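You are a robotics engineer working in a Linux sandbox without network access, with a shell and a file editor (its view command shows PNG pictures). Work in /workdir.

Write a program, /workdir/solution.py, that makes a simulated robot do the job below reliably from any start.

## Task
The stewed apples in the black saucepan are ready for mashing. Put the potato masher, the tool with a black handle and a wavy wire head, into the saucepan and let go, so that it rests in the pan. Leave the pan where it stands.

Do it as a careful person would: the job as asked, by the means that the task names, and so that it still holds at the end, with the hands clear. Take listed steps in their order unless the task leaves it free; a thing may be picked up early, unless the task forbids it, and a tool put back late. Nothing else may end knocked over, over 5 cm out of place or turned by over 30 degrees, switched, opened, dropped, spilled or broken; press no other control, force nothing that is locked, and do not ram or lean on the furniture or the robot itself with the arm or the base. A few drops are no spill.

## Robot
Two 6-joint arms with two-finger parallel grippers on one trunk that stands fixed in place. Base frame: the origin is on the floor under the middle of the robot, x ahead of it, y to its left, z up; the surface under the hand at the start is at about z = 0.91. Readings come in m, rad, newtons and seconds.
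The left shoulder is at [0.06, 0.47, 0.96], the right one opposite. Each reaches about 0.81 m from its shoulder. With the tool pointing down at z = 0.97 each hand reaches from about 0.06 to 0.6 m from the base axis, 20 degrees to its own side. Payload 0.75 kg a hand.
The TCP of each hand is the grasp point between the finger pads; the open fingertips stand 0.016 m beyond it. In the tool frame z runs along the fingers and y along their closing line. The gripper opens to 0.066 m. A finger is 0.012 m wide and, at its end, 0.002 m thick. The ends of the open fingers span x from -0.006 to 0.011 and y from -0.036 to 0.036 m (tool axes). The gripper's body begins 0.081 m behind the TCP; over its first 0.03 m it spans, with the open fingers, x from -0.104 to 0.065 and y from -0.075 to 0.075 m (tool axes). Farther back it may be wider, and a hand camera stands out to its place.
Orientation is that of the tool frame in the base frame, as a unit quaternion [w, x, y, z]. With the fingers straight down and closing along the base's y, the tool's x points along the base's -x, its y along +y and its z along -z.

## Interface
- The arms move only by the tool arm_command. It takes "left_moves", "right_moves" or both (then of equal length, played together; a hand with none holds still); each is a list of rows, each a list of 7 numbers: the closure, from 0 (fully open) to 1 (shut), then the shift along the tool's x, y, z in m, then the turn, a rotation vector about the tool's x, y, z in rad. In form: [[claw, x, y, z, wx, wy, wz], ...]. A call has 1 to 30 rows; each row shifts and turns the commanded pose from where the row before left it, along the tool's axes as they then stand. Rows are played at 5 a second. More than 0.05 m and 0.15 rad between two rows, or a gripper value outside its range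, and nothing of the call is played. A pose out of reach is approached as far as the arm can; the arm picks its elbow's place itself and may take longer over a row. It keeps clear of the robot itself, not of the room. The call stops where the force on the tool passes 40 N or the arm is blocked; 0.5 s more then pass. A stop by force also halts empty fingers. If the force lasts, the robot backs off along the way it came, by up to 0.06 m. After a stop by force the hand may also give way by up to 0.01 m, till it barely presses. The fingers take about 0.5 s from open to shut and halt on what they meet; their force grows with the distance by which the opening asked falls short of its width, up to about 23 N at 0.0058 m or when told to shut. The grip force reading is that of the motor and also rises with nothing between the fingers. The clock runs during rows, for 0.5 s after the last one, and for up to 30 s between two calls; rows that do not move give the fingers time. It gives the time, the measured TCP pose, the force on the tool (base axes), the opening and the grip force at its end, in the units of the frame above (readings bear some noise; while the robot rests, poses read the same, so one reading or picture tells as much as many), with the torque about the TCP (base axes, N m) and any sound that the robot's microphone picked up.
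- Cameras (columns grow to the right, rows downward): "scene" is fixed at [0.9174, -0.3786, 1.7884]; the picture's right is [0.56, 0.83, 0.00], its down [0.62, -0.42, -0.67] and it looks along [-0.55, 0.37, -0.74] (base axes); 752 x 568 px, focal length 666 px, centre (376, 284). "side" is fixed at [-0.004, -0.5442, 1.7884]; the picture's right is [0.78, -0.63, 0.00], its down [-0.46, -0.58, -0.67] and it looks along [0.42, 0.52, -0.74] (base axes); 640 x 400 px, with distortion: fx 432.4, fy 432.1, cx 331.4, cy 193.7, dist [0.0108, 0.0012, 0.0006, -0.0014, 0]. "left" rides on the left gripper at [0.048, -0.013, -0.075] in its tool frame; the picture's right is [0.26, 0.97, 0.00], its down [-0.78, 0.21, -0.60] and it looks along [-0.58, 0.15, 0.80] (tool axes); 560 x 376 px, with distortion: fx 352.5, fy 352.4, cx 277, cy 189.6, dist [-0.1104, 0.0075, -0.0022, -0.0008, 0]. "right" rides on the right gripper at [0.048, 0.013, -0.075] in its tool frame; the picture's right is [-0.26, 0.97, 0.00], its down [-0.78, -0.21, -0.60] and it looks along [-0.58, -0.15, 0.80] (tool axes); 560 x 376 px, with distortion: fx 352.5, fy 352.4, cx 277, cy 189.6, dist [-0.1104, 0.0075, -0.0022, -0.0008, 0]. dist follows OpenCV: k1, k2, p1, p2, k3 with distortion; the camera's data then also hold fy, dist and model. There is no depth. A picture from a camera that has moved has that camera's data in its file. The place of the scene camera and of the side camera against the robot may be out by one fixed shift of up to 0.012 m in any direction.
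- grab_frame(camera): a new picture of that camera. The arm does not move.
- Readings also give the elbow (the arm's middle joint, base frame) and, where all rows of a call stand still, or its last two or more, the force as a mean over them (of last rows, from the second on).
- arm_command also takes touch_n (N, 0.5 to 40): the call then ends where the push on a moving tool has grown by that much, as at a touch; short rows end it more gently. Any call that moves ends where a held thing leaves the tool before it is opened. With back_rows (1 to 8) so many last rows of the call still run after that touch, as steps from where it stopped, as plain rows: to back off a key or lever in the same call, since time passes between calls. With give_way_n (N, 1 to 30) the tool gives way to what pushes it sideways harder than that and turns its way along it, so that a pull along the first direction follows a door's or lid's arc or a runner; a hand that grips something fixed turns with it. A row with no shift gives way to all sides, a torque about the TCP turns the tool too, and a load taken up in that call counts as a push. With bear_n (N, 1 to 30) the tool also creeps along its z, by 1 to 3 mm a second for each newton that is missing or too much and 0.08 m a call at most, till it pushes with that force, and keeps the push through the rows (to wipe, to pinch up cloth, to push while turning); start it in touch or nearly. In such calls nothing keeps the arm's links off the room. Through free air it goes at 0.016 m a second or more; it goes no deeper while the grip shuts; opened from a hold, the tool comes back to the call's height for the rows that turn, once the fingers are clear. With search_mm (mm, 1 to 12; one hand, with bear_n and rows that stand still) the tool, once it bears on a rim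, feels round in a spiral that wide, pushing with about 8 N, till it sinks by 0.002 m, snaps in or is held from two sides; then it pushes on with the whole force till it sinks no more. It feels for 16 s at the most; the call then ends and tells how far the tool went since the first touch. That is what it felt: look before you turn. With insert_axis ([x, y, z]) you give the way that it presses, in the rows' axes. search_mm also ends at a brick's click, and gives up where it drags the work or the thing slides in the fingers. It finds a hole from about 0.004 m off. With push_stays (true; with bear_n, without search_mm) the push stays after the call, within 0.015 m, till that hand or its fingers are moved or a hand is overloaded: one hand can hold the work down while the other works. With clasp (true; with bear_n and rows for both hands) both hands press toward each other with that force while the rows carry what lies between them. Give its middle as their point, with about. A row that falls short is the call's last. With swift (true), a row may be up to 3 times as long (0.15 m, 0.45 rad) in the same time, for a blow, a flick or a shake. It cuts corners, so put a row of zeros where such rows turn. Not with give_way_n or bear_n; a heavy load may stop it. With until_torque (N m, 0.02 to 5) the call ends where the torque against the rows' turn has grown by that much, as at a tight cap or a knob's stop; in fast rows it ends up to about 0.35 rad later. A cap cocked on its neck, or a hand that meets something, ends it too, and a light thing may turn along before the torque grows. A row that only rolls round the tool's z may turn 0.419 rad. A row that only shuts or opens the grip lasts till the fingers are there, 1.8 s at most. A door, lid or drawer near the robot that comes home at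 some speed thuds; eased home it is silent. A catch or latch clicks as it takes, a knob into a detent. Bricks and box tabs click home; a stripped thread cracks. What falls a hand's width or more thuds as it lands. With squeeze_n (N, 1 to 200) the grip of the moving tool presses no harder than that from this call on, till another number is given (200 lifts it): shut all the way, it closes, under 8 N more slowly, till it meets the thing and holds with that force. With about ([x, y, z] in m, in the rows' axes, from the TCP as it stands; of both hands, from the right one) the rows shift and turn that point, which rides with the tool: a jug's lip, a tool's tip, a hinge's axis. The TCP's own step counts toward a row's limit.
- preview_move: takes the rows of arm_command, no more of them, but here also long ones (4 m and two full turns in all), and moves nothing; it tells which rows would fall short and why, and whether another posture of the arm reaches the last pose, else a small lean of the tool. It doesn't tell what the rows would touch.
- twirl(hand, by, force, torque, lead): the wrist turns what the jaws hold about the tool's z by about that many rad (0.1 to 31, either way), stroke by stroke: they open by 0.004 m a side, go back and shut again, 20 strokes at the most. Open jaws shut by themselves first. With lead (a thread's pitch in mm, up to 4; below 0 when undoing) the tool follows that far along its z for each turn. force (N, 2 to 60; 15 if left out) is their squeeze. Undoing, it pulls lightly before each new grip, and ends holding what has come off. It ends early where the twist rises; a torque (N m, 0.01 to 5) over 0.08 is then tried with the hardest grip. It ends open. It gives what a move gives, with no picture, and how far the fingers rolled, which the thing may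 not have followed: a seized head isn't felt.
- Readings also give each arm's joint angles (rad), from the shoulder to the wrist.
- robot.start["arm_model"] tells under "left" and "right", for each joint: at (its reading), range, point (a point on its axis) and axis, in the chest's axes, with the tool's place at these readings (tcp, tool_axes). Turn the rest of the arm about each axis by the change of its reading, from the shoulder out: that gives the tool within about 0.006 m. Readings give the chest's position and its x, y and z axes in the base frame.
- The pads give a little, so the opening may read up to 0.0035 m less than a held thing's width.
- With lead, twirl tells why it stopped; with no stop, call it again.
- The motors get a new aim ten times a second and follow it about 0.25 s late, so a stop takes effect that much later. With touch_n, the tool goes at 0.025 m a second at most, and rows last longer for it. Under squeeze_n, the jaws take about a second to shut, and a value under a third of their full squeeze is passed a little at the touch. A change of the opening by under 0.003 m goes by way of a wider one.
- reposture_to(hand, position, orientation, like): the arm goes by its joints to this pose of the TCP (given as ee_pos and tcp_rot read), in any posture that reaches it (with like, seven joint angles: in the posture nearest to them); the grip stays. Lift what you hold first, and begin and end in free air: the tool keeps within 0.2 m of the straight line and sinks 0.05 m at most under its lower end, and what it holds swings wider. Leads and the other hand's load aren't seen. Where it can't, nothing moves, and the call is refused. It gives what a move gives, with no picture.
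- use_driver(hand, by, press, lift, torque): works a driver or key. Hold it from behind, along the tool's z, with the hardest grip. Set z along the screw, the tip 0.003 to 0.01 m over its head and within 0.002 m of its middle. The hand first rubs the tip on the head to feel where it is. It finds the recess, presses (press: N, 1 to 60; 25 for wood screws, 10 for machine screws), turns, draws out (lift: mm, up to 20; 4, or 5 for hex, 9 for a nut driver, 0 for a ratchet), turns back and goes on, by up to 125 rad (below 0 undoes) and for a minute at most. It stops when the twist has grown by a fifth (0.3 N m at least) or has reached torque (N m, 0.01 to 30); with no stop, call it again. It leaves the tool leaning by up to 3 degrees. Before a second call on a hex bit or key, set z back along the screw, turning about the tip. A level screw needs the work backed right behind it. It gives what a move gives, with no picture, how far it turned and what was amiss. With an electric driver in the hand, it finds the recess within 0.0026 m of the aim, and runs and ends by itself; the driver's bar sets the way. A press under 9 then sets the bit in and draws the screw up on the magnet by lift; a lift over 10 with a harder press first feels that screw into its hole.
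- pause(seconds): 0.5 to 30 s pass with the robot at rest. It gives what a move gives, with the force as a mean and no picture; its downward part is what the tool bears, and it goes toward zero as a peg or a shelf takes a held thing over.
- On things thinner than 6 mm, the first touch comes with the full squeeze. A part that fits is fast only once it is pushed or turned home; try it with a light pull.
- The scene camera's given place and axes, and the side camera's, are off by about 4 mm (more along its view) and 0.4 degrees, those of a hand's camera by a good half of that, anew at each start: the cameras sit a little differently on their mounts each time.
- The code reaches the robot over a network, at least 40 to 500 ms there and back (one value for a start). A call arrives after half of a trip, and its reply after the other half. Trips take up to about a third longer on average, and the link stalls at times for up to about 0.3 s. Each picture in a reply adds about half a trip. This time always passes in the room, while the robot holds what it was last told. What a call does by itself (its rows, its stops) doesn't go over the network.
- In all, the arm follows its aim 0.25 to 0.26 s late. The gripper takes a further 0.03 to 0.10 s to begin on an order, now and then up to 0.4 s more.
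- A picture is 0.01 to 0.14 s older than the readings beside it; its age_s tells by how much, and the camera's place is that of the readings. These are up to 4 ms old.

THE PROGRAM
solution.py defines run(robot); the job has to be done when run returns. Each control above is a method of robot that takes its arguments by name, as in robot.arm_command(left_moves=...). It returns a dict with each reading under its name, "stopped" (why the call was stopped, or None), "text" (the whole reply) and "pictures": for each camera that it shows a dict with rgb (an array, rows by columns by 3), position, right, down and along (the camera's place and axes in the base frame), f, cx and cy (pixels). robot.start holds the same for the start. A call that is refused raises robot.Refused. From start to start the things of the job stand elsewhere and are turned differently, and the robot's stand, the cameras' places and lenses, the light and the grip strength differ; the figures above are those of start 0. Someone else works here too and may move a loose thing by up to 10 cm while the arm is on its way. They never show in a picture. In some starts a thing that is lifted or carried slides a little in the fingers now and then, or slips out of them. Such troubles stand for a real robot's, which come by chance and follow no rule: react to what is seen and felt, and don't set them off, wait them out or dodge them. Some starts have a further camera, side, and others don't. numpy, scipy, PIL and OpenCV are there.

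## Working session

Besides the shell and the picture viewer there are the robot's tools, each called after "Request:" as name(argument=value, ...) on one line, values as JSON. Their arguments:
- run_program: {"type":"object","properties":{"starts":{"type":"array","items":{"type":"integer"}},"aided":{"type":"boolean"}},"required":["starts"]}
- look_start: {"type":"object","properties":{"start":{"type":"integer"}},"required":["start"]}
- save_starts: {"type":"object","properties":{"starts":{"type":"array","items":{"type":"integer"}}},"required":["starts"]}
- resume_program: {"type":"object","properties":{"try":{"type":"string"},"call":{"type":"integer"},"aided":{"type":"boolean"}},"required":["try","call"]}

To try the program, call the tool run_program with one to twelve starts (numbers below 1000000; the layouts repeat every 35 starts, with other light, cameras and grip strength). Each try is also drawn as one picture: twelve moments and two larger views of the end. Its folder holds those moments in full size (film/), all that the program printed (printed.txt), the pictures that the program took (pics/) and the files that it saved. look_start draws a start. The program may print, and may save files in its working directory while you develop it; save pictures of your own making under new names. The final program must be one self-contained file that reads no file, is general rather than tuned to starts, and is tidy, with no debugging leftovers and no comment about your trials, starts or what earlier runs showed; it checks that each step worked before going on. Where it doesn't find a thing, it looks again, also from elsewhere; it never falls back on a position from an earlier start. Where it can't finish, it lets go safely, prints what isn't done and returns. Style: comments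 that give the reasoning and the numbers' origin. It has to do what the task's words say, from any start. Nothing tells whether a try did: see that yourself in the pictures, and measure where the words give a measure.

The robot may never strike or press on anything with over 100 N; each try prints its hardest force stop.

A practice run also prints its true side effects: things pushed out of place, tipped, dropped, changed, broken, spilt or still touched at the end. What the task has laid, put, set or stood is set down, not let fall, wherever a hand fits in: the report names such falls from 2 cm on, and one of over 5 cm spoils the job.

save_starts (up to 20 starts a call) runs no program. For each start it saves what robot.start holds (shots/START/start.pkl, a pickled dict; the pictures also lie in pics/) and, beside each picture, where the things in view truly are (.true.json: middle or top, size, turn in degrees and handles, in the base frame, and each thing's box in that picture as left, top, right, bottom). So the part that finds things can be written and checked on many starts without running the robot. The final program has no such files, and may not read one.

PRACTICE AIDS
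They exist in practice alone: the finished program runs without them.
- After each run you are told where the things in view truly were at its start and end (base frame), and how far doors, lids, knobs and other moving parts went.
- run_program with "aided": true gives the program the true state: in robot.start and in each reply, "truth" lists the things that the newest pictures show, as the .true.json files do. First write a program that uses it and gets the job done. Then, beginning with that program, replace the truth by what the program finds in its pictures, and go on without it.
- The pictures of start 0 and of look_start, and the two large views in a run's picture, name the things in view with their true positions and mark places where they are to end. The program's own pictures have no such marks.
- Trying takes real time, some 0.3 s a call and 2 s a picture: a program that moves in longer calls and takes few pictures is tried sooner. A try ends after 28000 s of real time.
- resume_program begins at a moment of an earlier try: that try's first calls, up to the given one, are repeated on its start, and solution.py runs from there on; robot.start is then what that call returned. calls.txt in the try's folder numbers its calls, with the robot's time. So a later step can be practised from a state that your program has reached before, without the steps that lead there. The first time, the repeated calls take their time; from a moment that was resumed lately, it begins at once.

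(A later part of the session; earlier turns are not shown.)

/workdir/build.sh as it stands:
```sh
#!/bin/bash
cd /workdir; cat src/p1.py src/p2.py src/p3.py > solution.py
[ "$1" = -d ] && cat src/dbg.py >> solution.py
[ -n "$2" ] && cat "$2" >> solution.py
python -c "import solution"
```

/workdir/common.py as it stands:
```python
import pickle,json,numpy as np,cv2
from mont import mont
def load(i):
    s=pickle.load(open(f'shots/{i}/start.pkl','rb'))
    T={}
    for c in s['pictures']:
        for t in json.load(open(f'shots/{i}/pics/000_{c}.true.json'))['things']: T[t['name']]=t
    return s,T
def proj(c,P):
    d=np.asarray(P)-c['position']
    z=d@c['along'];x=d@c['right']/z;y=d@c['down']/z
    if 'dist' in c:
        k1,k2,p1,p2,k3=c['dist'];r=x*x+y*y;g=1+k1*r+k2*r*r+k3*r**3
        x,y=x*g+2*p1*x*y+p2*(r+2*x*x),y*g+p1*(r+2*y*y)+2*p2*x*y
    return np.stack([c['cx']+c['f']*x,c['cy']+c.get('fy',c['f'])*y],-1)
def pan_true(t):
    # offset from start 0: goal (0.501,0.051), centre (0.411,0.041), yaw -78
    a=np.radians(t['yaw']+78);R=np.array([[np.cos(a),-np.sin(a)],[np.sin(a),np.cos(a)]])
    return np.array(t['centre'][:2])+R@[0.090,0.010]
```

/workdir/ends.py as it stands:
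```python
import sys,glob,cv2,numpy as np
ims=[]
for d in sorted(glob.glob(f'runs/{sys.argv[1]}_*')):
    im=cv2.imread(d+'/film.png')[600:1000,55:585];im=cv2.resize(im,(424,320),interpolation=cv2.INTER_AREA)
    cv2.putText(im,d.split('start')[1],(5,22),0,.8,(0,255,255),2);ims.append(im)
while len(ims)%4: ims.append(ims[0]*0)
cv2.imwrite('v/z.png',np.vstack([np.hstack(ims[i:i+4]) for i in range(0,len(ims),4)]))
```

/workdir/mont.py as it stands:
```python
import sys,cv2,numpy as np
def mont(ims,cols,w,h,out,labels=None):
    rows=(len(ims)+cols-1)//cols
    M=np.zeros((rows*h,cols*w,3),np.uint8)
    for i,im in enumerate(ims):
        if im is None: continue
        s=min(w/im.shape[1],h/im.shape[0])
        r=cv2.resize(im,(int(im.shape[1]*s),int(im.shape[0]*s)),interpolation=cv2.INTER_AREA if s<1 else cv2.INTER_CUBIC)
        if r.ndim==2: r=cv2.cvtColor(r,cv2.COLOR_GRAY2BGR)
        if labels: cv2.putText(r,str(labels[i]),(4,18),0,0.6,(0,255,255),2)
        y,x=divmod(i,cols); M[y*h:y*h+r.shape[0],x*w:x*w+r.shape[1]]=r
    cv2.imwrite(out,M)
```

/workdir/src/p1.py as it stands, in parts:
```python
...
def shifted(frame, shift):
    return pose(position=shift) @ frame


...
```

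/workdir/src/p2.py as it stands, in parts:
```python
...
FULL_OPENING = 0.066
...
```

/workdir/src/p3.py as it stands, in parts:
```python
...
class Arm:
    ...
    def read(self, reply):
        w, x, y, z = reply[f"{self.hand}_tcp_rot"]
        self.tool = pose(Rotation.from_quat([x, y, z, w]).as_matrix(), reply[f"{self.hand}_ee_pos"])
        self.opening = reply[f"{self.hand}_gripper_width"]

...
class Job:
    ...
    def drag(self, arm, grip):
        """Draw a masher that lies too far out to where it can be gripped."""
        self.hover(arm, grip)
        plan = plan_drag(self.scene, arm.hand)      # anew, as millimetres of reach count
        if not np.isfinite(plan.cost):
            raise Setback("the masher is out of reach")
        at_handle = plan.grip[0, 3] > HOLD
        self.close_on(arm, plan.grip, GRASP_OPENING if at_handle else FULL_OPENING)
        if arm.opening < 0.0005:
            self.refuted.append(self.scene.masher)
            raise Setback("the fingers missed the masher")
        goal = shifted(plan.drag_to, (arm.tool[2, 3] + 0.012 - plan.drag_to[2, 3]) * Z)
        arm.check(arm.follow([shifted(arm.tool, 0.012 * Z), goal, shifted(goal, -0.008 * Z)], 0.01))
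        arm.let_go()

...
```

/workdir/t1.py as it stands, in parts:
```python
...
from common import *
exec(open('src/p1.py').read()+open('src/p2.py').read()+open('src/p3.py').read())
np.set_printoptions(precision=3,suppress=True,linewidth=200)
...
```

View /workdir/v/z.png

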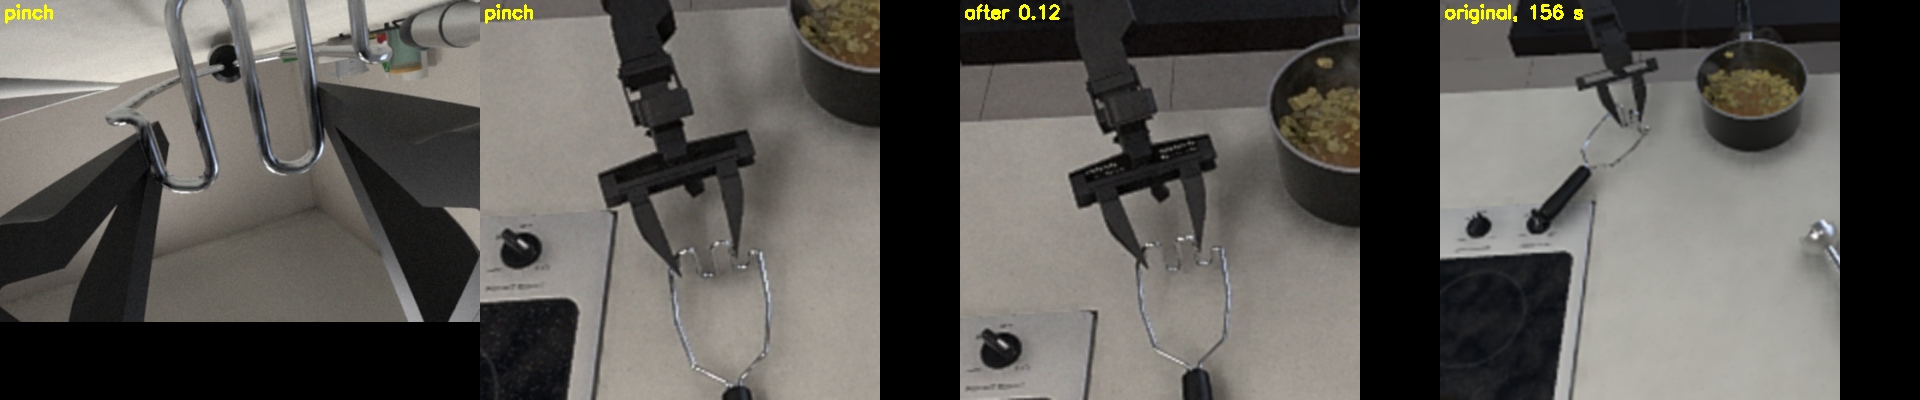

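```bash
cd /workdir && python - <<'E'
def rep(f,a,b):
    s=open(f).read();assert s.count(a)==1,(f,a);open(f,'w').write(s.replace(a,b))
rep('src/p3.py','''        goal = shifted(plan.drag_to, (arm.tool[2, 3]''','''        # Fingers that go on closing can swing a head pinched edgewise right
        # round. Another 4 mm give the full grip and allow under 30 degrees.
        arm.closure = 1 - max(arm.opening - 0.004, 0) / FULL_OPENING
        goal = shifted(plan.drag_to, (arm.tool[2, 3]''')
import cv2
from mont import mont
d='runs/033_start10917/'
ims=[cv2.imread(d+f'pics/{n}_right.png') for n in('055','057','074','076')]+[cv2.imread(d+'film/07_211s.png')[180:360,60:330]]+[cv2.imread(d+f'pics/{n}_scene.png')[220:360,110:320] for n in('051','066')]
mont(ims,4,480,322,'v/z.png',['055','057','074','076','211 s','199 s','223 s'])
E
```

```text
(no output)
```

View /workdir/v/z.png

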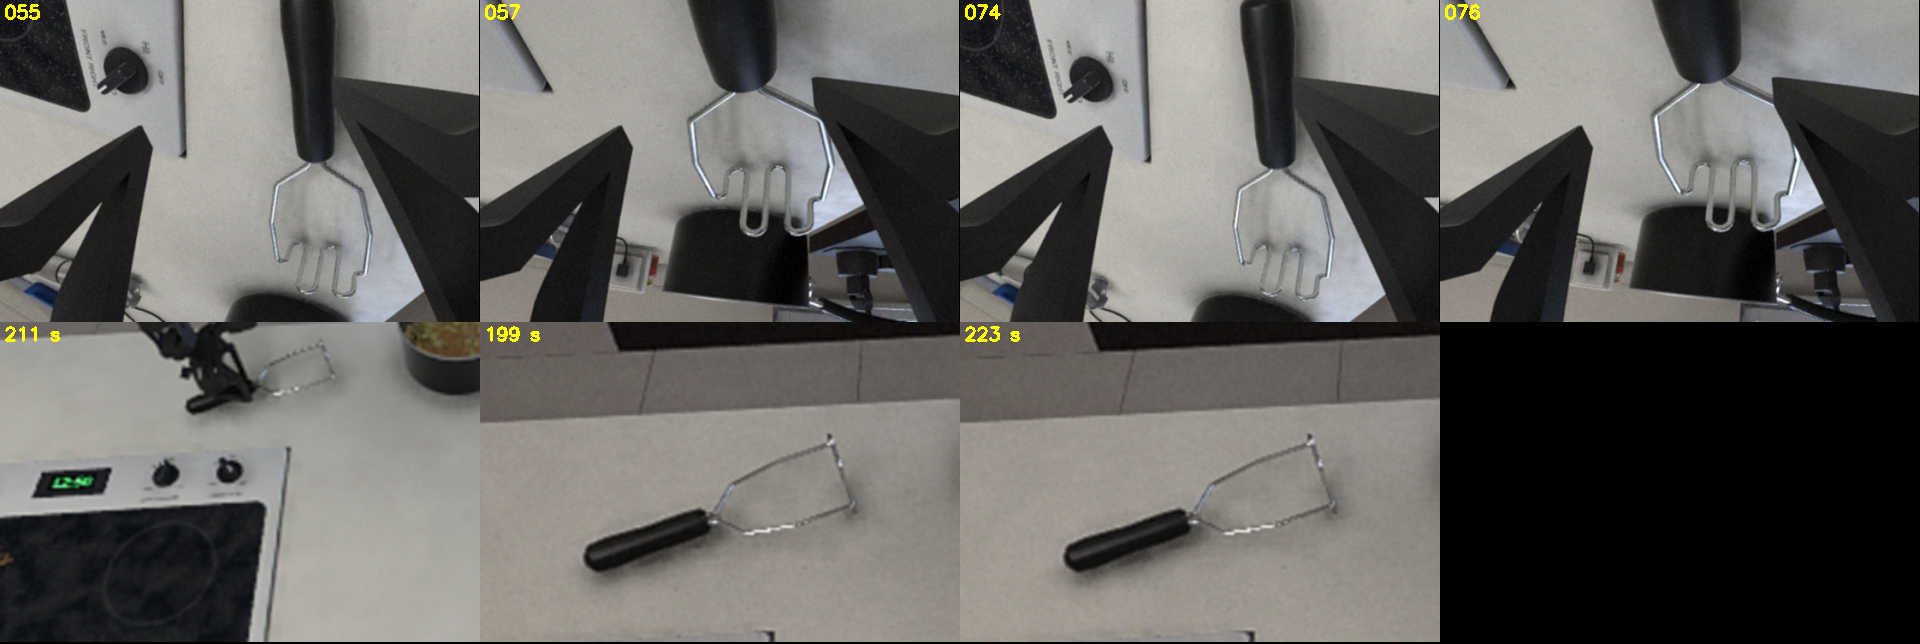

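```bash
cd /workdir && cat > exp6.py <<'E'

_step = Job.step
_n = [0]
def _step2(self):
    _n[0] += 1
    if _n[0] > 7: raise RuntimeError("round limit of the harness")
    return _step(self)
Job.step = _step2
E
./build.sh -d exp6.py
```

```text
(no output)
```

Request:
run_program(starts=[10917,7312,207,242,277,215])

```text
start 10917: the program ran to its end; ended at 311 s after 113 calls; force stops 0; side effects: none; picture: runs/035_start10917/film.png
truly, at the start (base frame, m): potato masher middle [0.931, -0.211, 0.939], turned -75.0 degrees; saucepan middle [0.455, -0.066, 0.981], turned -66.0 degrees
truly, at the end (base frame, m): potato masher middle [0.513, -0.022, 1.017], turned 58.0 degrees; saucepan middle [0.455, -0.066, 0.981], turned -66.0 degrees
truly, parts that move: front right burner knob turns from 0 (shut) to 245 (open) degrees: 230 at the start, 230 to 230 on the way, 230 at the end; back right burner knob turns from 0 (shut) to 245 (open) degrees: 0 at the start, 0 to 0 on the way, 0 at the end; blender rotor turns from 0 (shut) to 360 (open) degrees: 0 at the start, 0 to 0 on the way, 0 at the end; oven knob turns from 0 (shut) to 245 (open) degrees: 0 at the start, 0 to 0 on the way, 0 at the end
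Trying again: held like this, the masher can't be set into the pan
Done: the masher rests in the saucepan.

start 7312: the program ran to its end; ended at 304 s after 104 calls; force stops 0; side effects: none; picture: runs/035_start7312/film.png
truly, at the start (base frame, m): potato masher middle [0.931, -0.211, 0.939], turned -75.0 degrees; saucepan middle [0.455, -0.066, 0.981], turned -66.0 degrees
truly, at the end (base frame, m): potato masher middle [0.553, -0.07, 1.017], turned -146.0 degrees; saucepan middle [0.455, -0.066, 0.981], turned -66.0 degrees
truly, parts that move: front right burner knob turns from 0 (shut) to 245 (open) degrees: 230 at the start, 230 to 230 on the way, 230 at the end; back right burner knob turns from 0 (shut) to 245 (open) degrees: 0 at the start, 0 to 0 on the way, 0 at the end; blender rotor turns from 0 (shut) to 360 (open) degrees: 0 at the start, 0 to 0 on the way, 0 at the end; oven knob turns from 0 (shut) to 245 (open) degrees: 0 at the start, 0 to 0 on the way, 0 at the end
Trying again: the masher slipped out of the fingers
Trying again: the masher slipped out of the fingers
Done: the masher rests in the saucepan.

start 207: the program ran to its end; ended at 260 s after 82 calls; force stops 0; side effects: none; picture: runs/035_start207/film.png
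truly, at the start (base frame, m): potato masher middle [0.931, -0.211, 0.939], turned -75.0 degrees; saucepan middle [0.455, -0.066, 0.981], turned -66.0 degrees
truly, at the end (base frame, m): potato masher middle [0.545, -0.067, 1.015], turned -158.0 degrees; saucepan middle [0.455, -0.066, 0.981], turned -66.0 degrees
truly, parts that move: front right burner knob turns from 0 (shut) to 245 (open) degrees: 230 at the start, 230 to 230 on the way, 230 at the end; back right burner knob turns from 0 (shut) to 245 (open) degrees: 0 at the start, 0 to 0 on the way, 0 at the end; oven knob turns from 0 (shut) to 245 (open) degrees: 0 at the start, 0 to 0 on the way, 0 at the end; blender rotor turns from 0 (shut) to 360 (open) degrees: 0 at the start, 0 to 0 on the way, 0 at the end
Done: the masher rests in the saucepan.

start 242: the program ran to its end; ended at 193 s after 64 calls; force stops 0; side effects: none; picture: runs/035_start242/film.png
truly, at the start (base frame, m): potato masher middle [0.931, -0.211, 0.939], turned -75.0 degrees; saucepan middle [0.455, -0.066, 0.981], turned -66.0 degrees
truly, at the end (base frame, m): potato masher middle [0.547, -0.068, 1.015], turned -149.0 degrees; saucepan middle [0.455, -0.066, 0.981], turned -66.0 degrees
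truly, parts that move: front right burner knob turns from 0 (shut) to 245 (open) degrees: 230 at the start, 230 to 230 on the way, 230 at the end; back right burner knob turns from 0 (shut) to 245 (open) degrees: 0 at the start, 0 to 0 on the way, 0 at the end; blender rotor turns from 0 (shut) to 360 (open) degrees: 0 at the start, 0 to 0 on the way, 0 at the end
Done: the masher rests in the saucepan.

start 277: the program ran to its end; ended at 259 s after 82 calls; force stops 0; side effects: none; picture: runs/035_start277/film.png
truly, at the start (base frame, m): potato masher middle [0.931, -0.211, 0.939], turned -75.0 degrees; saucepan middle [0.455, -0.066, 0.981], turned -66.0 degrees
truly, at the end (base frame, m): potato masher middle [0.553, -0.068, 1.016], turned -148.0 degrees; saucepan middle [0.455, -0.066, 0.981], turned -66.0 degrees
truly, parts that move: front right burner knob turns from 0 (shut) to 245 (open) degrees: 230 at the start, 230 to 230 on the way, 230 at the end; back right burner knob turns from 0 (shut) to 245 (open) degrees: 0 at the start, 0 to 0 on the way, 0 at the end; blender rotor turns from 0 (shut) to 360 (open) degrees: 0 at the start, 0 to 0 on the way, 0 at the end; oven knob turns from 0 (shut) to 245 (open) degrees: 0 at the start, 0 to 0 on the way, 0 at the end
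Trying again: the masher slipped out of the fingers
Done: the masher rests in the saucepan.

start 215: the program ran to its end; ended at 441 s after 141 calls; force stops 0; side effects: none; picture: runs/035_start215/film.png
truly, at the start (base frame, m): potato masher middle [0.722, -0.186, 0.941], turned -140.0 degrees; saucepan middle [0.407, 0.115, 0.981], turned -92.0 degrees; lid middle [0.6, 0.63, 1.002], turned 90.0 degrees; blender plug middle [0.63, 0.397, 0.978], turned 0.0 degrees; back right burner knob middle [0.617, -0.465, 0.926], turned to 0.0 degrees (shut 0.0, open 245.0); honey jar middle [0.6, 0.63, 0.958], turned 90.0 degrees; front right burner knob middle [0.617, -0.365, 0.926], turned to 230.0 degrees (shut 0.0, open 245.0)
truly, at the end (base frame, m): potato masher middle [0.499, 0.131, 1.014], turned -1.0 degrees; saucepan middle [0.407, 0.115, 0.981], turned -92.0 degrees; lid middle [0.6, 0.63, 1.002], turned 90.0 degrees; blender plug middle [0.63, 0.397, 0.978], turned 0.0 degrees; honey jar middle [0.6, 0.63, 0.958], turned 90.0 degrees; back right burner knob middle [0.617, -0.465, 0.926], turned to 0.0 degrees (shut 0.0, open 245.0); front right burner knob middle [0.617, -0.365, 0.926], turned to 230.0 degrees (shut 0.0, open 245.0)
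truly, parts that move: back right burner knob turns from 0 (shut) to 245 (open) degrees: 0 at the start, 0 to 0 on the way, 0 at the end; front right burner knob turns from 0 (shut) to 245 (open) degrees: 230 at the start, 230 to 230 on the way, 230 at the end; blender rotor turns from 0 (shut) to 360 (open) degrees: 0 at the start, 0 to 0 on the way, 0 at the end
Trying again: the masher slipped out of the fingers
Trying again: the masher slipped out of the fingers
Traceback (most recent call last):
  File "solution.py", line 1533, in run
    _run(_Spy(robot))
    ~~~~^^^^^^^^^^^^^
  File "solution.py", line 1482, in run
    if done := job.step():
               ~~~~~~~~^^
  File "solution.py", line 1542, in _step2
    if _n[0] > 7: raise RuntimeError("round limit of the harness")
                  ^^^^^^^^^^^^^^^^^^^^^^^^^^^^^^^^^^^^^^^^^^^^^^^^
RuntimeError: round limit of the harness
```

```bash
cd /workdir && ./build.sh && python t28.py 35 && python lg.py 035_start10917:close_on/settle 035_start7312:close_on/settle -p | cut -c1-150
```

```text
035_start10917 cost 36.6 s [-6 -9 25] askew 2 errs [[-5, 3, -2], [14, 0, 4], [-3, -1, -5]] w [54, 54] moved [-240  -41] swung -4
035_start207 cost 32.8 s [-6 -9 25] askew 2 errs [[0, 1, 0]] w [55, 54] moved [-242  -46] swung -5
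035_start215 cost 0.7 s [-1 -8 24] askew 83 errs [[0, 1, 1]] w [4, 5, 4] moved [-295    1] swung 0
035_start242 cost 33.7 s [-6 -9 25] askew 2 errs [[1, 1, -3], [0, 1, -4], [5, -1, -4]] w [54, 54] moved [-243  -41] swung -2
035_start277 cost 36.2 s [-6 -9 25] askew 2 errs [[-2, 0, -1]] w [52, 52] moved [-251  -48] swung 1
035_start7312 cost 33.8 s [-6 -9 25] askew 2 errs [[9, -1, 3], [-2, -3, 2], [3, -1, 2]] w [54, 54] moved [-245  -50] swung -4
== 035_start10917
7 step/drag/close_on/settle r [ 819 -256  969] err [-1  3  5] [ 0 -1  0] lag [ -6   7 -21  11   7  -8] F [-10.   0.   3.] w 66 
8 step/drag/close_on/settle r [ 819 -256  969] err [ -1   0 -14] [0 0 0] lag [ -5  15 -70  -7  70  17] F [16.  3. -1.] w 66 
9 step/drag/close_on/settle r [ 819 -256  969] err [-3 -2  5] [0 1 1] lag [  0  15 -70 -18  70  28] F [-1. -0. -7.] w 66 
35 step/take/close_on/settle r [ 736 -256  930] err [ 2 -1  2] [0 0 0] lag [ -4   9 -15   7  16  -6] F [-0.  1.  4.] w 48 
56 step/take/close_on/settle r [ 573 -348  936] err [1 0 0] [0 0 0] lag [  1  11 -12   0  12   8] F [-2. -0.  3.] w 48 
75 step/take/close_on/settle r [ 544 -326  937] err [-1  1  0] [0 0 0] lag [-3 -2 -7 -2 -1  2] F [-18.  -2.  -3.] w 48 
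== 035_start7312
7 step/drag/close_on/settle r [ 814 -259  965] err [ 0 -1 -9] [0 1 0] lag [-3 -7  0  0 -1  5] F [-26.  -3.   1.] w 66 
8 step/drag/close_on/settle r [ 814 -259  965] err [ 3 -2  1] [ 0 -1 -1] lag [ -1 -44  22  26 -23 -23] F [18.  2. -1.] w 66 
9 step/drag/close_on/settle r [ 814 -259  965] err [ 1 -1 -4] [0 0 0] lag [  1 -57  13  -1  -3   4] F [ 3.  1. -6.] w 66 
21 step/take/close_on/settle r [ 728 -266  929] err [ 3 -3  5] [ 0 -1  0] lag [-4 -3  9  0 -6  0] F [5. 2. 5.] w 48 
22 step/take/close_on/settle r [ 728 -266  929] err [ 0 -4 -1] [ 0  0 -1] lag [  1  -6  14  10  10 -12] F [22.  6.  8.] w 48 
23 step/take/close_on/settle r [ 728 -266  929] err [ 1 -4 -1] [ 0  0 -1] lag [ 6 -2  9 11 -5 -9] F [-15.  -7.   4.] w 47 
37 step/take/close_on/settle r [ 688 -267  929] err [10  5 21] [ 1 -3  0] lag [ -8  -8  27  12  -3 -15] F [0. 0. 5.] w 48 
38 step/take/close_on/settle r [ 688 -267  929] err [ 5  2 -1] [ 0 -1  0] lag [ -8  -4  30   9   8 -24] F [9. 4. 8.] w 48 
39 step/take/close_on/settle r [ 688 -267  929] err [ 1 -1 -1] [ 0  1 -1] lag [ -8 -14  30  16  22 -40] F [26.  9.  8.] w 48 
63 step/take/close_on/settle r [ 541 -427  933] err [-1 -2  0] [ 0  1 -1] lag [ -9  -4  12  -1   2 -10] F [-18.  -4.  -2.] w 48 
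82 step/take/close_on/settle r [ 546 -427  932] err [-1  1  0] [0 0 0] lag [  0  12 -12   6  -1 -11] F [-20.  -5.  -2.] w 48 
```

```bash
cd /workdir && ./build.sh && cp solution.py sol_036.py && md5sum solution.py && (python -m pyflakes solution.py 2>&1 | head -3); grep -n -i -E "pickle|open\(|debug|truth|_LOG|trial|start [0-9]" solution.py; awk 'length>100' solution.py | wc -l
```

```text
f6796784dc0b9185d3fe9f5c6e29657f  solution.py
python3.13: No module named pyflakes
0
```

Request:
run_program(starts=[14001,14038,14077,14114,14152,14190,14227,14267,14305,14343,14382,14419])

```text
start 14001: the program ran to its end; ended at 138 s after 52 calls; force stops 0; side effects: none; picture: runs/036_start14001/film.png
truly, at the start (base frame, m): potato masher middle [0.456, -0.162, 0.939], turned 121.0 degrees; saucepan middle [0.456, 0.166, 0.981], turned -92.0 degrees; blender plug middle [0.68, 0.447, 0.978], turned 0.0 degrees; lid middle [0.65, 0.68, 1.002], turned 90.0 degrees; back right burner knob middle [0.667, -0.415, 0.926], turned to 0.0 degrees (shut 0.0, open 245.0)
truly, at the end (base frame, m): potato masher middle [0.542, 0.183, 1.017], turned 3.0 degrees; saucepan middle [0.456, 0.166, 0.981], turned -92.0 degrees; blender plug middle [0.68, 0.447, 0.978], turned 0.0 degrees; lid middle [0.65, 0.68, 1.002], turned 90.0 degrees; back right burner knob middle [0.667, -0.415, 0.926], turned to 0.0 degrees (shut 0.0, open 245.0)
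truly, parts that move: back right burner knob turns from 0 (shut) to 245 (open) degrees: 0 at the start, 0 to 0 on the way, 0 at the end; front right burner knob turns from 0 (shut) to 245 (open) degrees: 230 at the start, 230 to 230 on the way, 230 at the end; blender rotor turns from 0 (shut) to 360 (open) degrees: 0 at the start, 0 to 0 on the way, 0 at the end
Done: the masher rests in the saucepan.

start 14038: the program ran to its end; ended at 262 s after 79 calls; force stops 0; side effects: none; picture: runs/036_start14038/film.png
truly, at the start (base frame, m): potato masher middle [0.588, -0.143, 0.939], turned -95.0 degrees; saucepan middle [0.41, 0.087, 0.981], turned -105.0 degrees; lid middle [0.6, 0.63, 1.002], turned 90.0 degrees; blender plug middle [0.63, 0.397, 0.978], turned 0.0 degrees; back right burner knob middle [0.617, -0.465, 0.926], turned to 0.0 degrees (shut 0.0, open 245.0); honey jar middle [0.6, 0.63, 0.958], turned 90.0 degrees; front right burner knob middle [0.617, -0.365, 0.926], turned to 230.0 degrees (shut 0.0, open 245.0)
truly, at the end (base frame, m): potato masher middle [0.502, 0.024, 1.016], turned -156.0 degrees; saucepan middle [0.41, 0.087, 0.981], turned -105.0 degrees; lid middle [0.6, 0.63, 1.002], turned 90.0 degrees; blender plug middle [0.63, 0.397, 0.978], turned 0.0 degrees; back right burner knob middle [0.617, -0.465, 0.926], turned to 0.0 degrees (shut 0.0, open 245.0); honey jar middle [0.6, 0.63, 0.958], turned 90.0 degrees; front right burner knob middle [0.617, -0.365, 0.926], turned to 230.0 degrees (shut 0.0, open 245.0)
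truly, parts that move: back right burner knob turns from 0 (shut) to 245 (open) degrees: 0 at the start, 0 to 0 on the way, 0 at the end; front right burner knob turns from 0 (shut) to 245 (open) degrees: 230 at the start, 230 to 230 on the way, 230 at the end; blender rotor turns from 0 (shut) to 360 (open) degrees: 0 at the start, 0 to 0 on the way, 0 at the end
Trying again: the masher slipped out of the fingers
Trying again: the masher slipped out of the fingers
Done: the masher rests in the saucepan.

start 14077: the program ran to its end; ended at 136 s after 53 calls; force stops 0; side effects: none; picture: runs/036_start14077/film.png
truly, at the start (base frame, m): potato masher middle [0.52, -0.081, 0.939], turned 116.0 degrees; saucepan middle [0.492, 0.161, 0.981], turned -91.0 degrees; blender plug middle [0.68, 0.547, 0.978], turned 0.0 degrees
truly, at the end (base frame, m): potato masher middle [0.556, 0.133, 1.02], turned 128.0 degrees; saucepan middle [0.492, 0.161, 0.981], turned -91.0 degrees; blender plug middle [0.68, 0.547, 0.978], turned 0.0 degrees
truly, parts that move: front right burner knob turns from 0 (shut) to 245 (open) degrees: 230 at the start, 230 to 230 on the way, 230 at the end; back right burner knob turns from 0 (shut) to 245 (open) degrees: 0 at the start, 0 to 0 on the way, 0 at the end; blender rotor turns from 0 (shut) to 360 (open) degrees: 0 at the start, 0 to 0 on the way, 0 at the end
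Done: the masher rests in the saucepan.

start 14114: the program ran to its end; ended at 142 s after 49 calls; force stops 0; side effects: none; picture: runs/036_start14114/film.png
truly, at the start (base frame, m): potato masher middle [0.52, -0.107, 0.939], turned 115.0 degrees; saucepan middle [0.503, 0.15, 0.981], turned -84.0 degrees
truly, at the end (base frame, m): potato masher middle [0.585, 0.179, 1.018], turned 6.0 degrees; saucepan middle [0.503, 0.15, 0.981], turned -84.0 degrees
truly, parts that move: front right burner knob turns from 0 (shut) to 245 (open) degrees: 230 at the start, 230 to 230 on the way, 230 at the end; back right burner knob turns from 0 (shut) to 245 (open) degrees: 0 at the start, 0 to 0 on the way, 0 at the end; blender rotor turns from 0 (shut) to 360 (open) degrees: 0 at the start, 0 to 0 on the way, 0 at the end
Done: the masher rests in the saucepan.

start 14152: the program ran to its end; ended at 156 s after 53 calls; force stops 0; side effects: none; picture: runs/036_start14152/film.png
truly, at the start (base frame, m): potato masher middle [0.588, -0.214, 0.939], turned -101.0 degrees; saucepan middle [0.432, 0.111, 0.981], turned -179.0 degrees; lid middle [0.6, 0.58, 1.002], turned 90.0 degrees; honey jar middle [0.6, 0.58, 0.958], turned 90.0 degrees; blender plug middle [0.63, 0.347, 0.978], turned 0.0 degrees; back right burner knob middle [0.617, -0.515, 0.926], turned to 0.0 degrees (shut 0.0, open 245.0); front right burner knob middle [0.617, -0.415, 0.926], turned to 230.0 degrees (shut 0.0, open 245.0)
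truly, at the end (base frame, m): potato masher middle [0.42, -0.013, 1.015], turned -163.0 degrees; saucepan middle [0.432, 0.111, 0.981], turned -179.0 degrees; lid middle [0.6, 0.58, 1.002], turned 90.0 degrees; honey jar middle [0.6, 0.58, 0.958], turned 90.0 degrees; blender plug middle [0.63, 0.347, 0.978], turned 0.0 degrees; back right burner knob middle [0.617, -0.515, 0.926], turned to 0.0 degrees (shut 0.0, open 245.0); front right burner knob middle [0.617, -0.415, 0.926], turned to 230.0 degrees (shut 0.0, open 245.0)
truly, parts that move: back right burner knob turns from 0 (shut) to 245 (open) degrees: 0 at the start, 0 to 0 on the way, 0 at the end; front right burner knob turns from 0 (shut) to 245 (open) degrees: 230 at the start, 230 to 230 on the way, 230 at the end; blender rotor turns from 0 (shut) to 360 (open) degrees: 0 at the start, 0 to 0 on the way, 0 at the end
Done: the masher rests in the saucepan.

start 14190: the program ran to its end; ended at 80 s after 31 calls; force stops 0; side effects: none; picture: runs/036_start14190/film.png
truly, at the start (base frame, m): potato masher middle [0.383, -0.226, 0.939], turned 114.0 degrees; saucepan middle [0.416, 0.124, 0.981], turned -168.0 degrees; lid middle [0.6, 0.63, 1.002], turned 90.0 degrees; blender plug middle [0.63, 0.397, 0.978], turned 0.0 degrees; back right burner knob middle [0.617, -0.465, 0.926], turned to 0.0 degrees (shut 0.0, open 245.0); honey jar middle [0.6, 0.63, 0.958], turned 90.0 degrees; front right burner knob middle [0.617, -0.365, 0.926], turned to 230.0 degrees (shut 0.0, open 245.0)
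truly, at the end (base frame, m): potato masher middle [0.433, -0.001, 1.017], turned -150.0 degrees; saucepan middle [0.416, 0.124, 0.981], turned -168.0 degrees; lid middle [0.6, 0.63, 1.002], turned 90.0 degrees; blender plug middle [0.63, 0.397, 0.978], turned 0.0 degrees; honey jar middle [0.6, 0.63, 0.958], turned 90.0 degrees; back right burner knob middle [0.617, -0.465, 0.926], turned to 0.0 degrees (shut 0.0, open 245.0); front right burner knob middle [0.617, -0.365, 0.926], turned to 230.0 degrees (shut 0.0, open 245.0)
truly, parts that move: back right burner knob turns from 0 (shut) to 245 (open) degrees: 0 at the start, 0 to 0 on the way, 0 at the end; front right burner knob turns from 0 (shut) to 245 (open) degrees: 230 at the start, 230 to 230 on the way, 230 at the end; blender rotor turns from 0 (shut) to 360 (open) degrees: 0 at the start, 0 to 0 on the way, 0 at the end
Done: the masher rests in the saucepan.

start 14227: the program ran to its end; ended at 78 s after 33 calls; force stops 0; side effects: none; picture: runs/036_start14227/film.png
truly, at the start (base frame, m): potato masher middle [0.453, -0.263, 0.939], turned 89.0 degrees; saucepan middle [0.477, -0.014, 0.981], turned -104.0 degrees; lid middle [0.65, 0.58, 1.002], turned 90.0 degrees; honey jar middle [0.65, 0.58, 0.958], turned 90.0 degrees; back right burner knob middle [0.667, -0.515, 0.926], turned to 0.0 degrees (shut 0.0, open 245.0); front right burner knob middle [0.667, -0.415, 0.926], turned to 230.0 degrees (shut 0.0, open 245.0); blender plug middle [0.68, 0.347, 0.978], turned 0.0 degrees
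truly, at the end (base frame, m): potato masher middle [0.563, -0.076, 1.013], turned -147.0 degrees; saucepan middle [0.477, -0.014, 0.981], turned -104.0 degrees; lid middle [0.65, 0.58, 1.002], turned 90.0 degrees; honey jar middle [0.65, 0.58, 0.958], turned 90.0 degrees; blender plug middle [0.68, 0.347, 0.978], turned 0.0 degrees; back right burner knob middle [0.667, -0.515, 0.926], turned to 0.0 degrees (shut 0.0, open 245.0); front right burner knob middle [0.667, -0.415, 0.926], turned to 230.0 degrees (shut 0.0, open 245.0)
truly, parts that move: back right burner knob turns from 0 (shut) to 245 (open) degrees: 0 at the start, 0 to 0 on the way, 0 at the end; front right burner knob turns from 0 (shut) to 245 (open) degrees: 230 at the start, 230 to 230 on the way, 230 at the end
Done: the masher rests in the saucepan.

start 14267: the program ran to its end; ended at 142 s after 50 calls; force stops 0; side effects: none; picture: runs/036_start14267/film.png
truly, at the start (base frame, m): potato masher middle [0.572, -0.135, 0.939], turned 67.0 degrees; saucepan middle [0.408, 0.142, 0.981], turned -83.0 degrees; lid middle [0.6, 0.63, 1.002], turned 90.0 degrees; blender plug middle [0.63, 0.397, 0.978], turned 0.0 degrees; back right burner knob middle [0.617, -0.465, 0.926], turned to 0.0 degrees (shut 0.0, open 245.0); honey jar middle [0.6, 0.63, 0.958], turned 90.0 degrees; front right burner knob middle [0.617, -0.365, 0.926], turned to 230.0 degrees (shut 0.0, open 245.0)
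truly, at the end (base frame, m): potato masher middle [0.487, 0.169, 1.015], turned 15.0 degrees; saucepan middle [0.408, 0.142, 0.981], turned -83.0 degrees; lid middle [0.6, 0.63, 1.002], turned 90.0 degrees; blender plug middle [0.63, 0.397, 0.978], turned 0.0 degrees; honey jar middle [0.6, 0.63, 0.958], turned 90.0 degrees; back right burner knob middle [0.617, -0.465, 0.926], turned to 0.0 degrees (shut 0.0, open 245.0); front right burner knob middle [0.617, -0.365, 0.926], turned to 230.0 degrees (shut 0.0, open 245.0)
truly, parts that move: back right burner knob turns from 0 (shut) to 245 (open) degrees: 0 at the start, 0 to 0 on the way, 0 at the end; front right burner knob turns from 0 (shut) to 245 (open) degrees: 230 at the start, 230 to 230 on the way, 230 at the end; blender rotor turns from 0 (shut) to 360 (open) degrees: 0 at the start, 0 to 0 on the way, 0 at the end
Done: the masher rests in the saucepan.

start 14305: the program ran to its end; ended at 263 s after 81 calls; force stops 0; side effects: none; picture: runs/036_start14305/film.png
truly, at the start (base frame, m): potato masher middle [0.551, -0.225, 0.939], turned -79.0 degrees; saucepan middle [0.423, 0.162, 0.981], turned -119.0 degrees; lid middle [0.6, 0.63, 1.002], turned 90.0 degrees; blender plug middle [0.63, 0.397, 0.978], turned 0.0 degrees; back right burner knob middle [0.617, -0.465, 0.926], turned to 0.0 degrees (shut 0.0, open 245.0); honey jar middle [0.6, 0.63, 0.958], turned 90.0 degrees; front right burner knob middle [0.617, -0.365, 0.926], turned to 230.0 degrees (shut 0.0, open 245.0)
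truly, at the end (base frame, m): potato masher middle [0.51, 0.137, 1.015], turned -13.0 degrees; saucepan middle [0.423, 0.162, 0.981], turned -119.0 degrees; lid middle [0.6, 0.63, 1.002], turned 90.0 degrees; blender plug middle [0.63, 0.397, 0.978], turned 0.0 degrees; honey jar middle [0.6, 0.63, 0.958], turned 90.0 degrees; back right burner knob middle [0.617, -0.465, 0.926], turned to 0.0 degrees (shut 0.0, open 245.0); front right burner knob middle [0.617, -0.365, 0.926], turned to 230.0 degrees (shut 0.0, open 245.0)
truly, parts that move: back right burner knob turns from 0 (shut) to 245 (open) degrees: 0 at the start, 0 to 0 on the way, 0 at the end; front right burner knob turns from 0 (shut) to 245 (open) degrees: 230 at the start, 230 to 230 on the way, 230 at the end; blender rotor turns from 0 (shut) to 360 (open) degrees: 0 at the start, 0 to 0 on the way, 0 at the end
Trying again: the masher slipped out of the fingers
Trying again: the masher slipped out of the fingers
Done: the masher rests in the saucepan.

start 14343: the program ran to its end; ended at 145 s after 55 calls; force stops 0; side effects: none; picture: runs/036_start14343/film.png
truly, at the start (base frame, m): potato masher middle [0.479, -0.114, 0.939], turned 140.0 degrees; saucepan middle [0.416, 0.227, 0.981], turned -111.0 degrees; blender plug middle [0.63, 0.497, 0.978], turned 0.0 degrees; back right burner knob middle [0.617, -0.365, 0.926], turned to 0.0 degrees (shut 0.0, open 245.0); oven knob middle [0.617, -0.655, 0.926], turned to 0.0 degrees (shut 0.0, open 245.0); front right burner knob middle [0.617, -0.265, 0.926], turned to 230.0 degrees (shut 0.0, open 245.0); honey jar middle [0.6, 0.73, 0.958], turned 90.0 degrees
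truly, at the end (base frame, m): potato masher middle [0.504, 0.215, 1.017], turned -16.0 degrees; saucepan middle [0.416, 0.227, 0.981], turned -111.0 degrees; back right burner knob middle [0.617, -0.365, 0.926], turned to 0.0 degrees (shut 0.0, open 245.0); oven knob middle [0.617, -0.655, 0.926], turned to 0.0 degrees (shut 0.0, open 245.0)
truly, parts that move: back right burner knob turns from 0 (shut) to 245 (open) degrees: 0 at the start, 0 to 0 on the way, 0 at the end; oven knob turns from 0 (shut) to 245 (open) degrees: 0 at the start, 0 to 0 on the way, 0 at the end; front right burner knob turns from 0 (shut) to 245 (open) degrees: 230 at the start, 230 to 230 on the way, 230 at the end; blender rotor turns from 0 (shut) to 360 (open) degrees: 0 at the start, 0 to 0 on the way, 0 at the end
Done: the masher rests in the saucepan.

start 14382: the program ran to its end; ended at 255 s after 76 calls; force stops 0; side effects: none; picture: runs/036_start14382/film.png
truly, at the start (base frame, m): potato masher middle [0.931, -0.211, 0.939], turned -75.0 degrees; saucepan middle [0.455, -0.066, 0.981], turned -66.0 degrees
truly, at the end (base frame, m): potato masher middle [0.543, -0.068, 1.015], turned -153.0 degrees; saucepan middle [0.455, -0.066, 0.981], turned -66.0 degrees
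truly, parts that move: front right burner knob turns from 0 (shut) to 245 (open) degrees: 230 at the start, 230 to 230 on the way, 230 at the end; back right burner knob turns from 0 (shut) to 245 (open) degrees: 0 at the start, 0 to 0 on the way, 0 at the end; blender rotor turns from 0 (shut) to 360 (open) degrees: 0 at the start, 0 to 0 on the way, 0 at the end
Done: the masher rests in the saucepan.

start 14419: the program ran to its end; ended at 95 s after 34 calls; force stops 0; side effects: none; picture: runs/036_start14419/film.png
truly, at the start (base frame, m): potato masher middle [0.53, -0.249, 0.939], turned 90.0 degrees; saucepan middle [0.399, 0.055, 0.981], turned -91.0 degrees; lid middle [0.6, 0.58, 1.002], turned 90.0 degrees; honey jar middle [0.6, 0.58, 0.958], turned 90.0 degrees; blender plug middle [0.63, 0.347, 0.978], turned 0.0 degrees; back right burner knob middle [0.617, -0.515, 0.926], turned to 0.0 degrees (shut 0.0, open 245.0); front right burner knob middle [0.617, -0.415, 0.926], turned to 230.0 degrees (shut 0.0, open 245.0)
truly, at the end (base frame, m): potato masher middle [0.496, 0.012, 1.016], turned -150.0 degrees; saucepan middle [0.399, 0.055, 0.981], turned -91.0 degrees; lid middle [0.6, 0.58, 1.002], turned 90.0 degrees; honey jar middle [0.6, 0.58, 0.958], turned 90.0 degrees; blender plug middle [0.63, 0.347, 0.978], turned 0.0 degrees; back right burner knob middle [0.617, -0.515, 0.926], turned to 0.0 degrees (shut 0.0, open 245.0); front right burner knob middle [0.617, -0.415, 0.926], turned to 230.0 degrees (shut 0.0, open 245.0)
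truly, parts that move: back right burner knob turns from 0 (shut) to 245 (open) degrees: 0 at the start, 0 to 0 on the way, 0 at the end; front right burner knob turns from 0 (shut) to 245 (open) degrees: 230 at the start, 230 to 230 on the way, 230 at the end; blender rotor turns from 0 (shut) to 360 (open) degrees: 0 at the start, 0 to 0 on the way, 0 at the end
Done: the masher rests in the saucepan.
```

```bash
cd /workdir && python ends.py 036 && md5sum solution.py sol_036.py
```

```text
f6796784dc0b9185d3fe9f5c6e29657f  solution.py
f6796784dc0b9185d3fe9f5c6e29657f  sol_036.py
```

View /workdir/v/z.png

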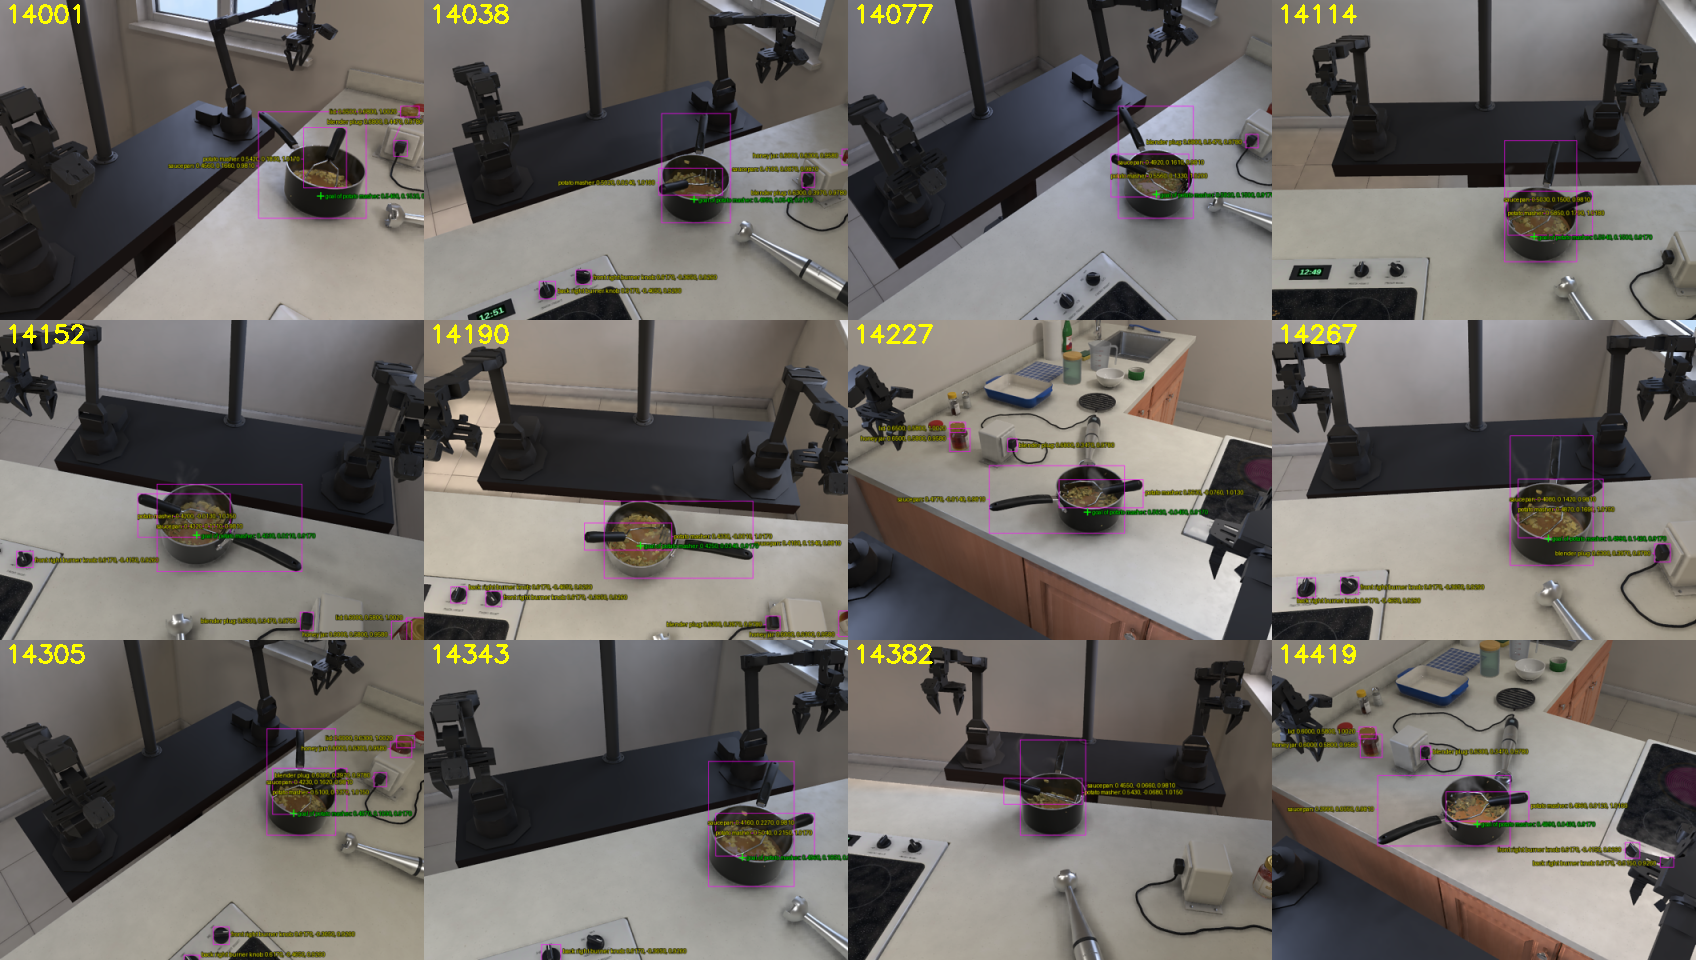

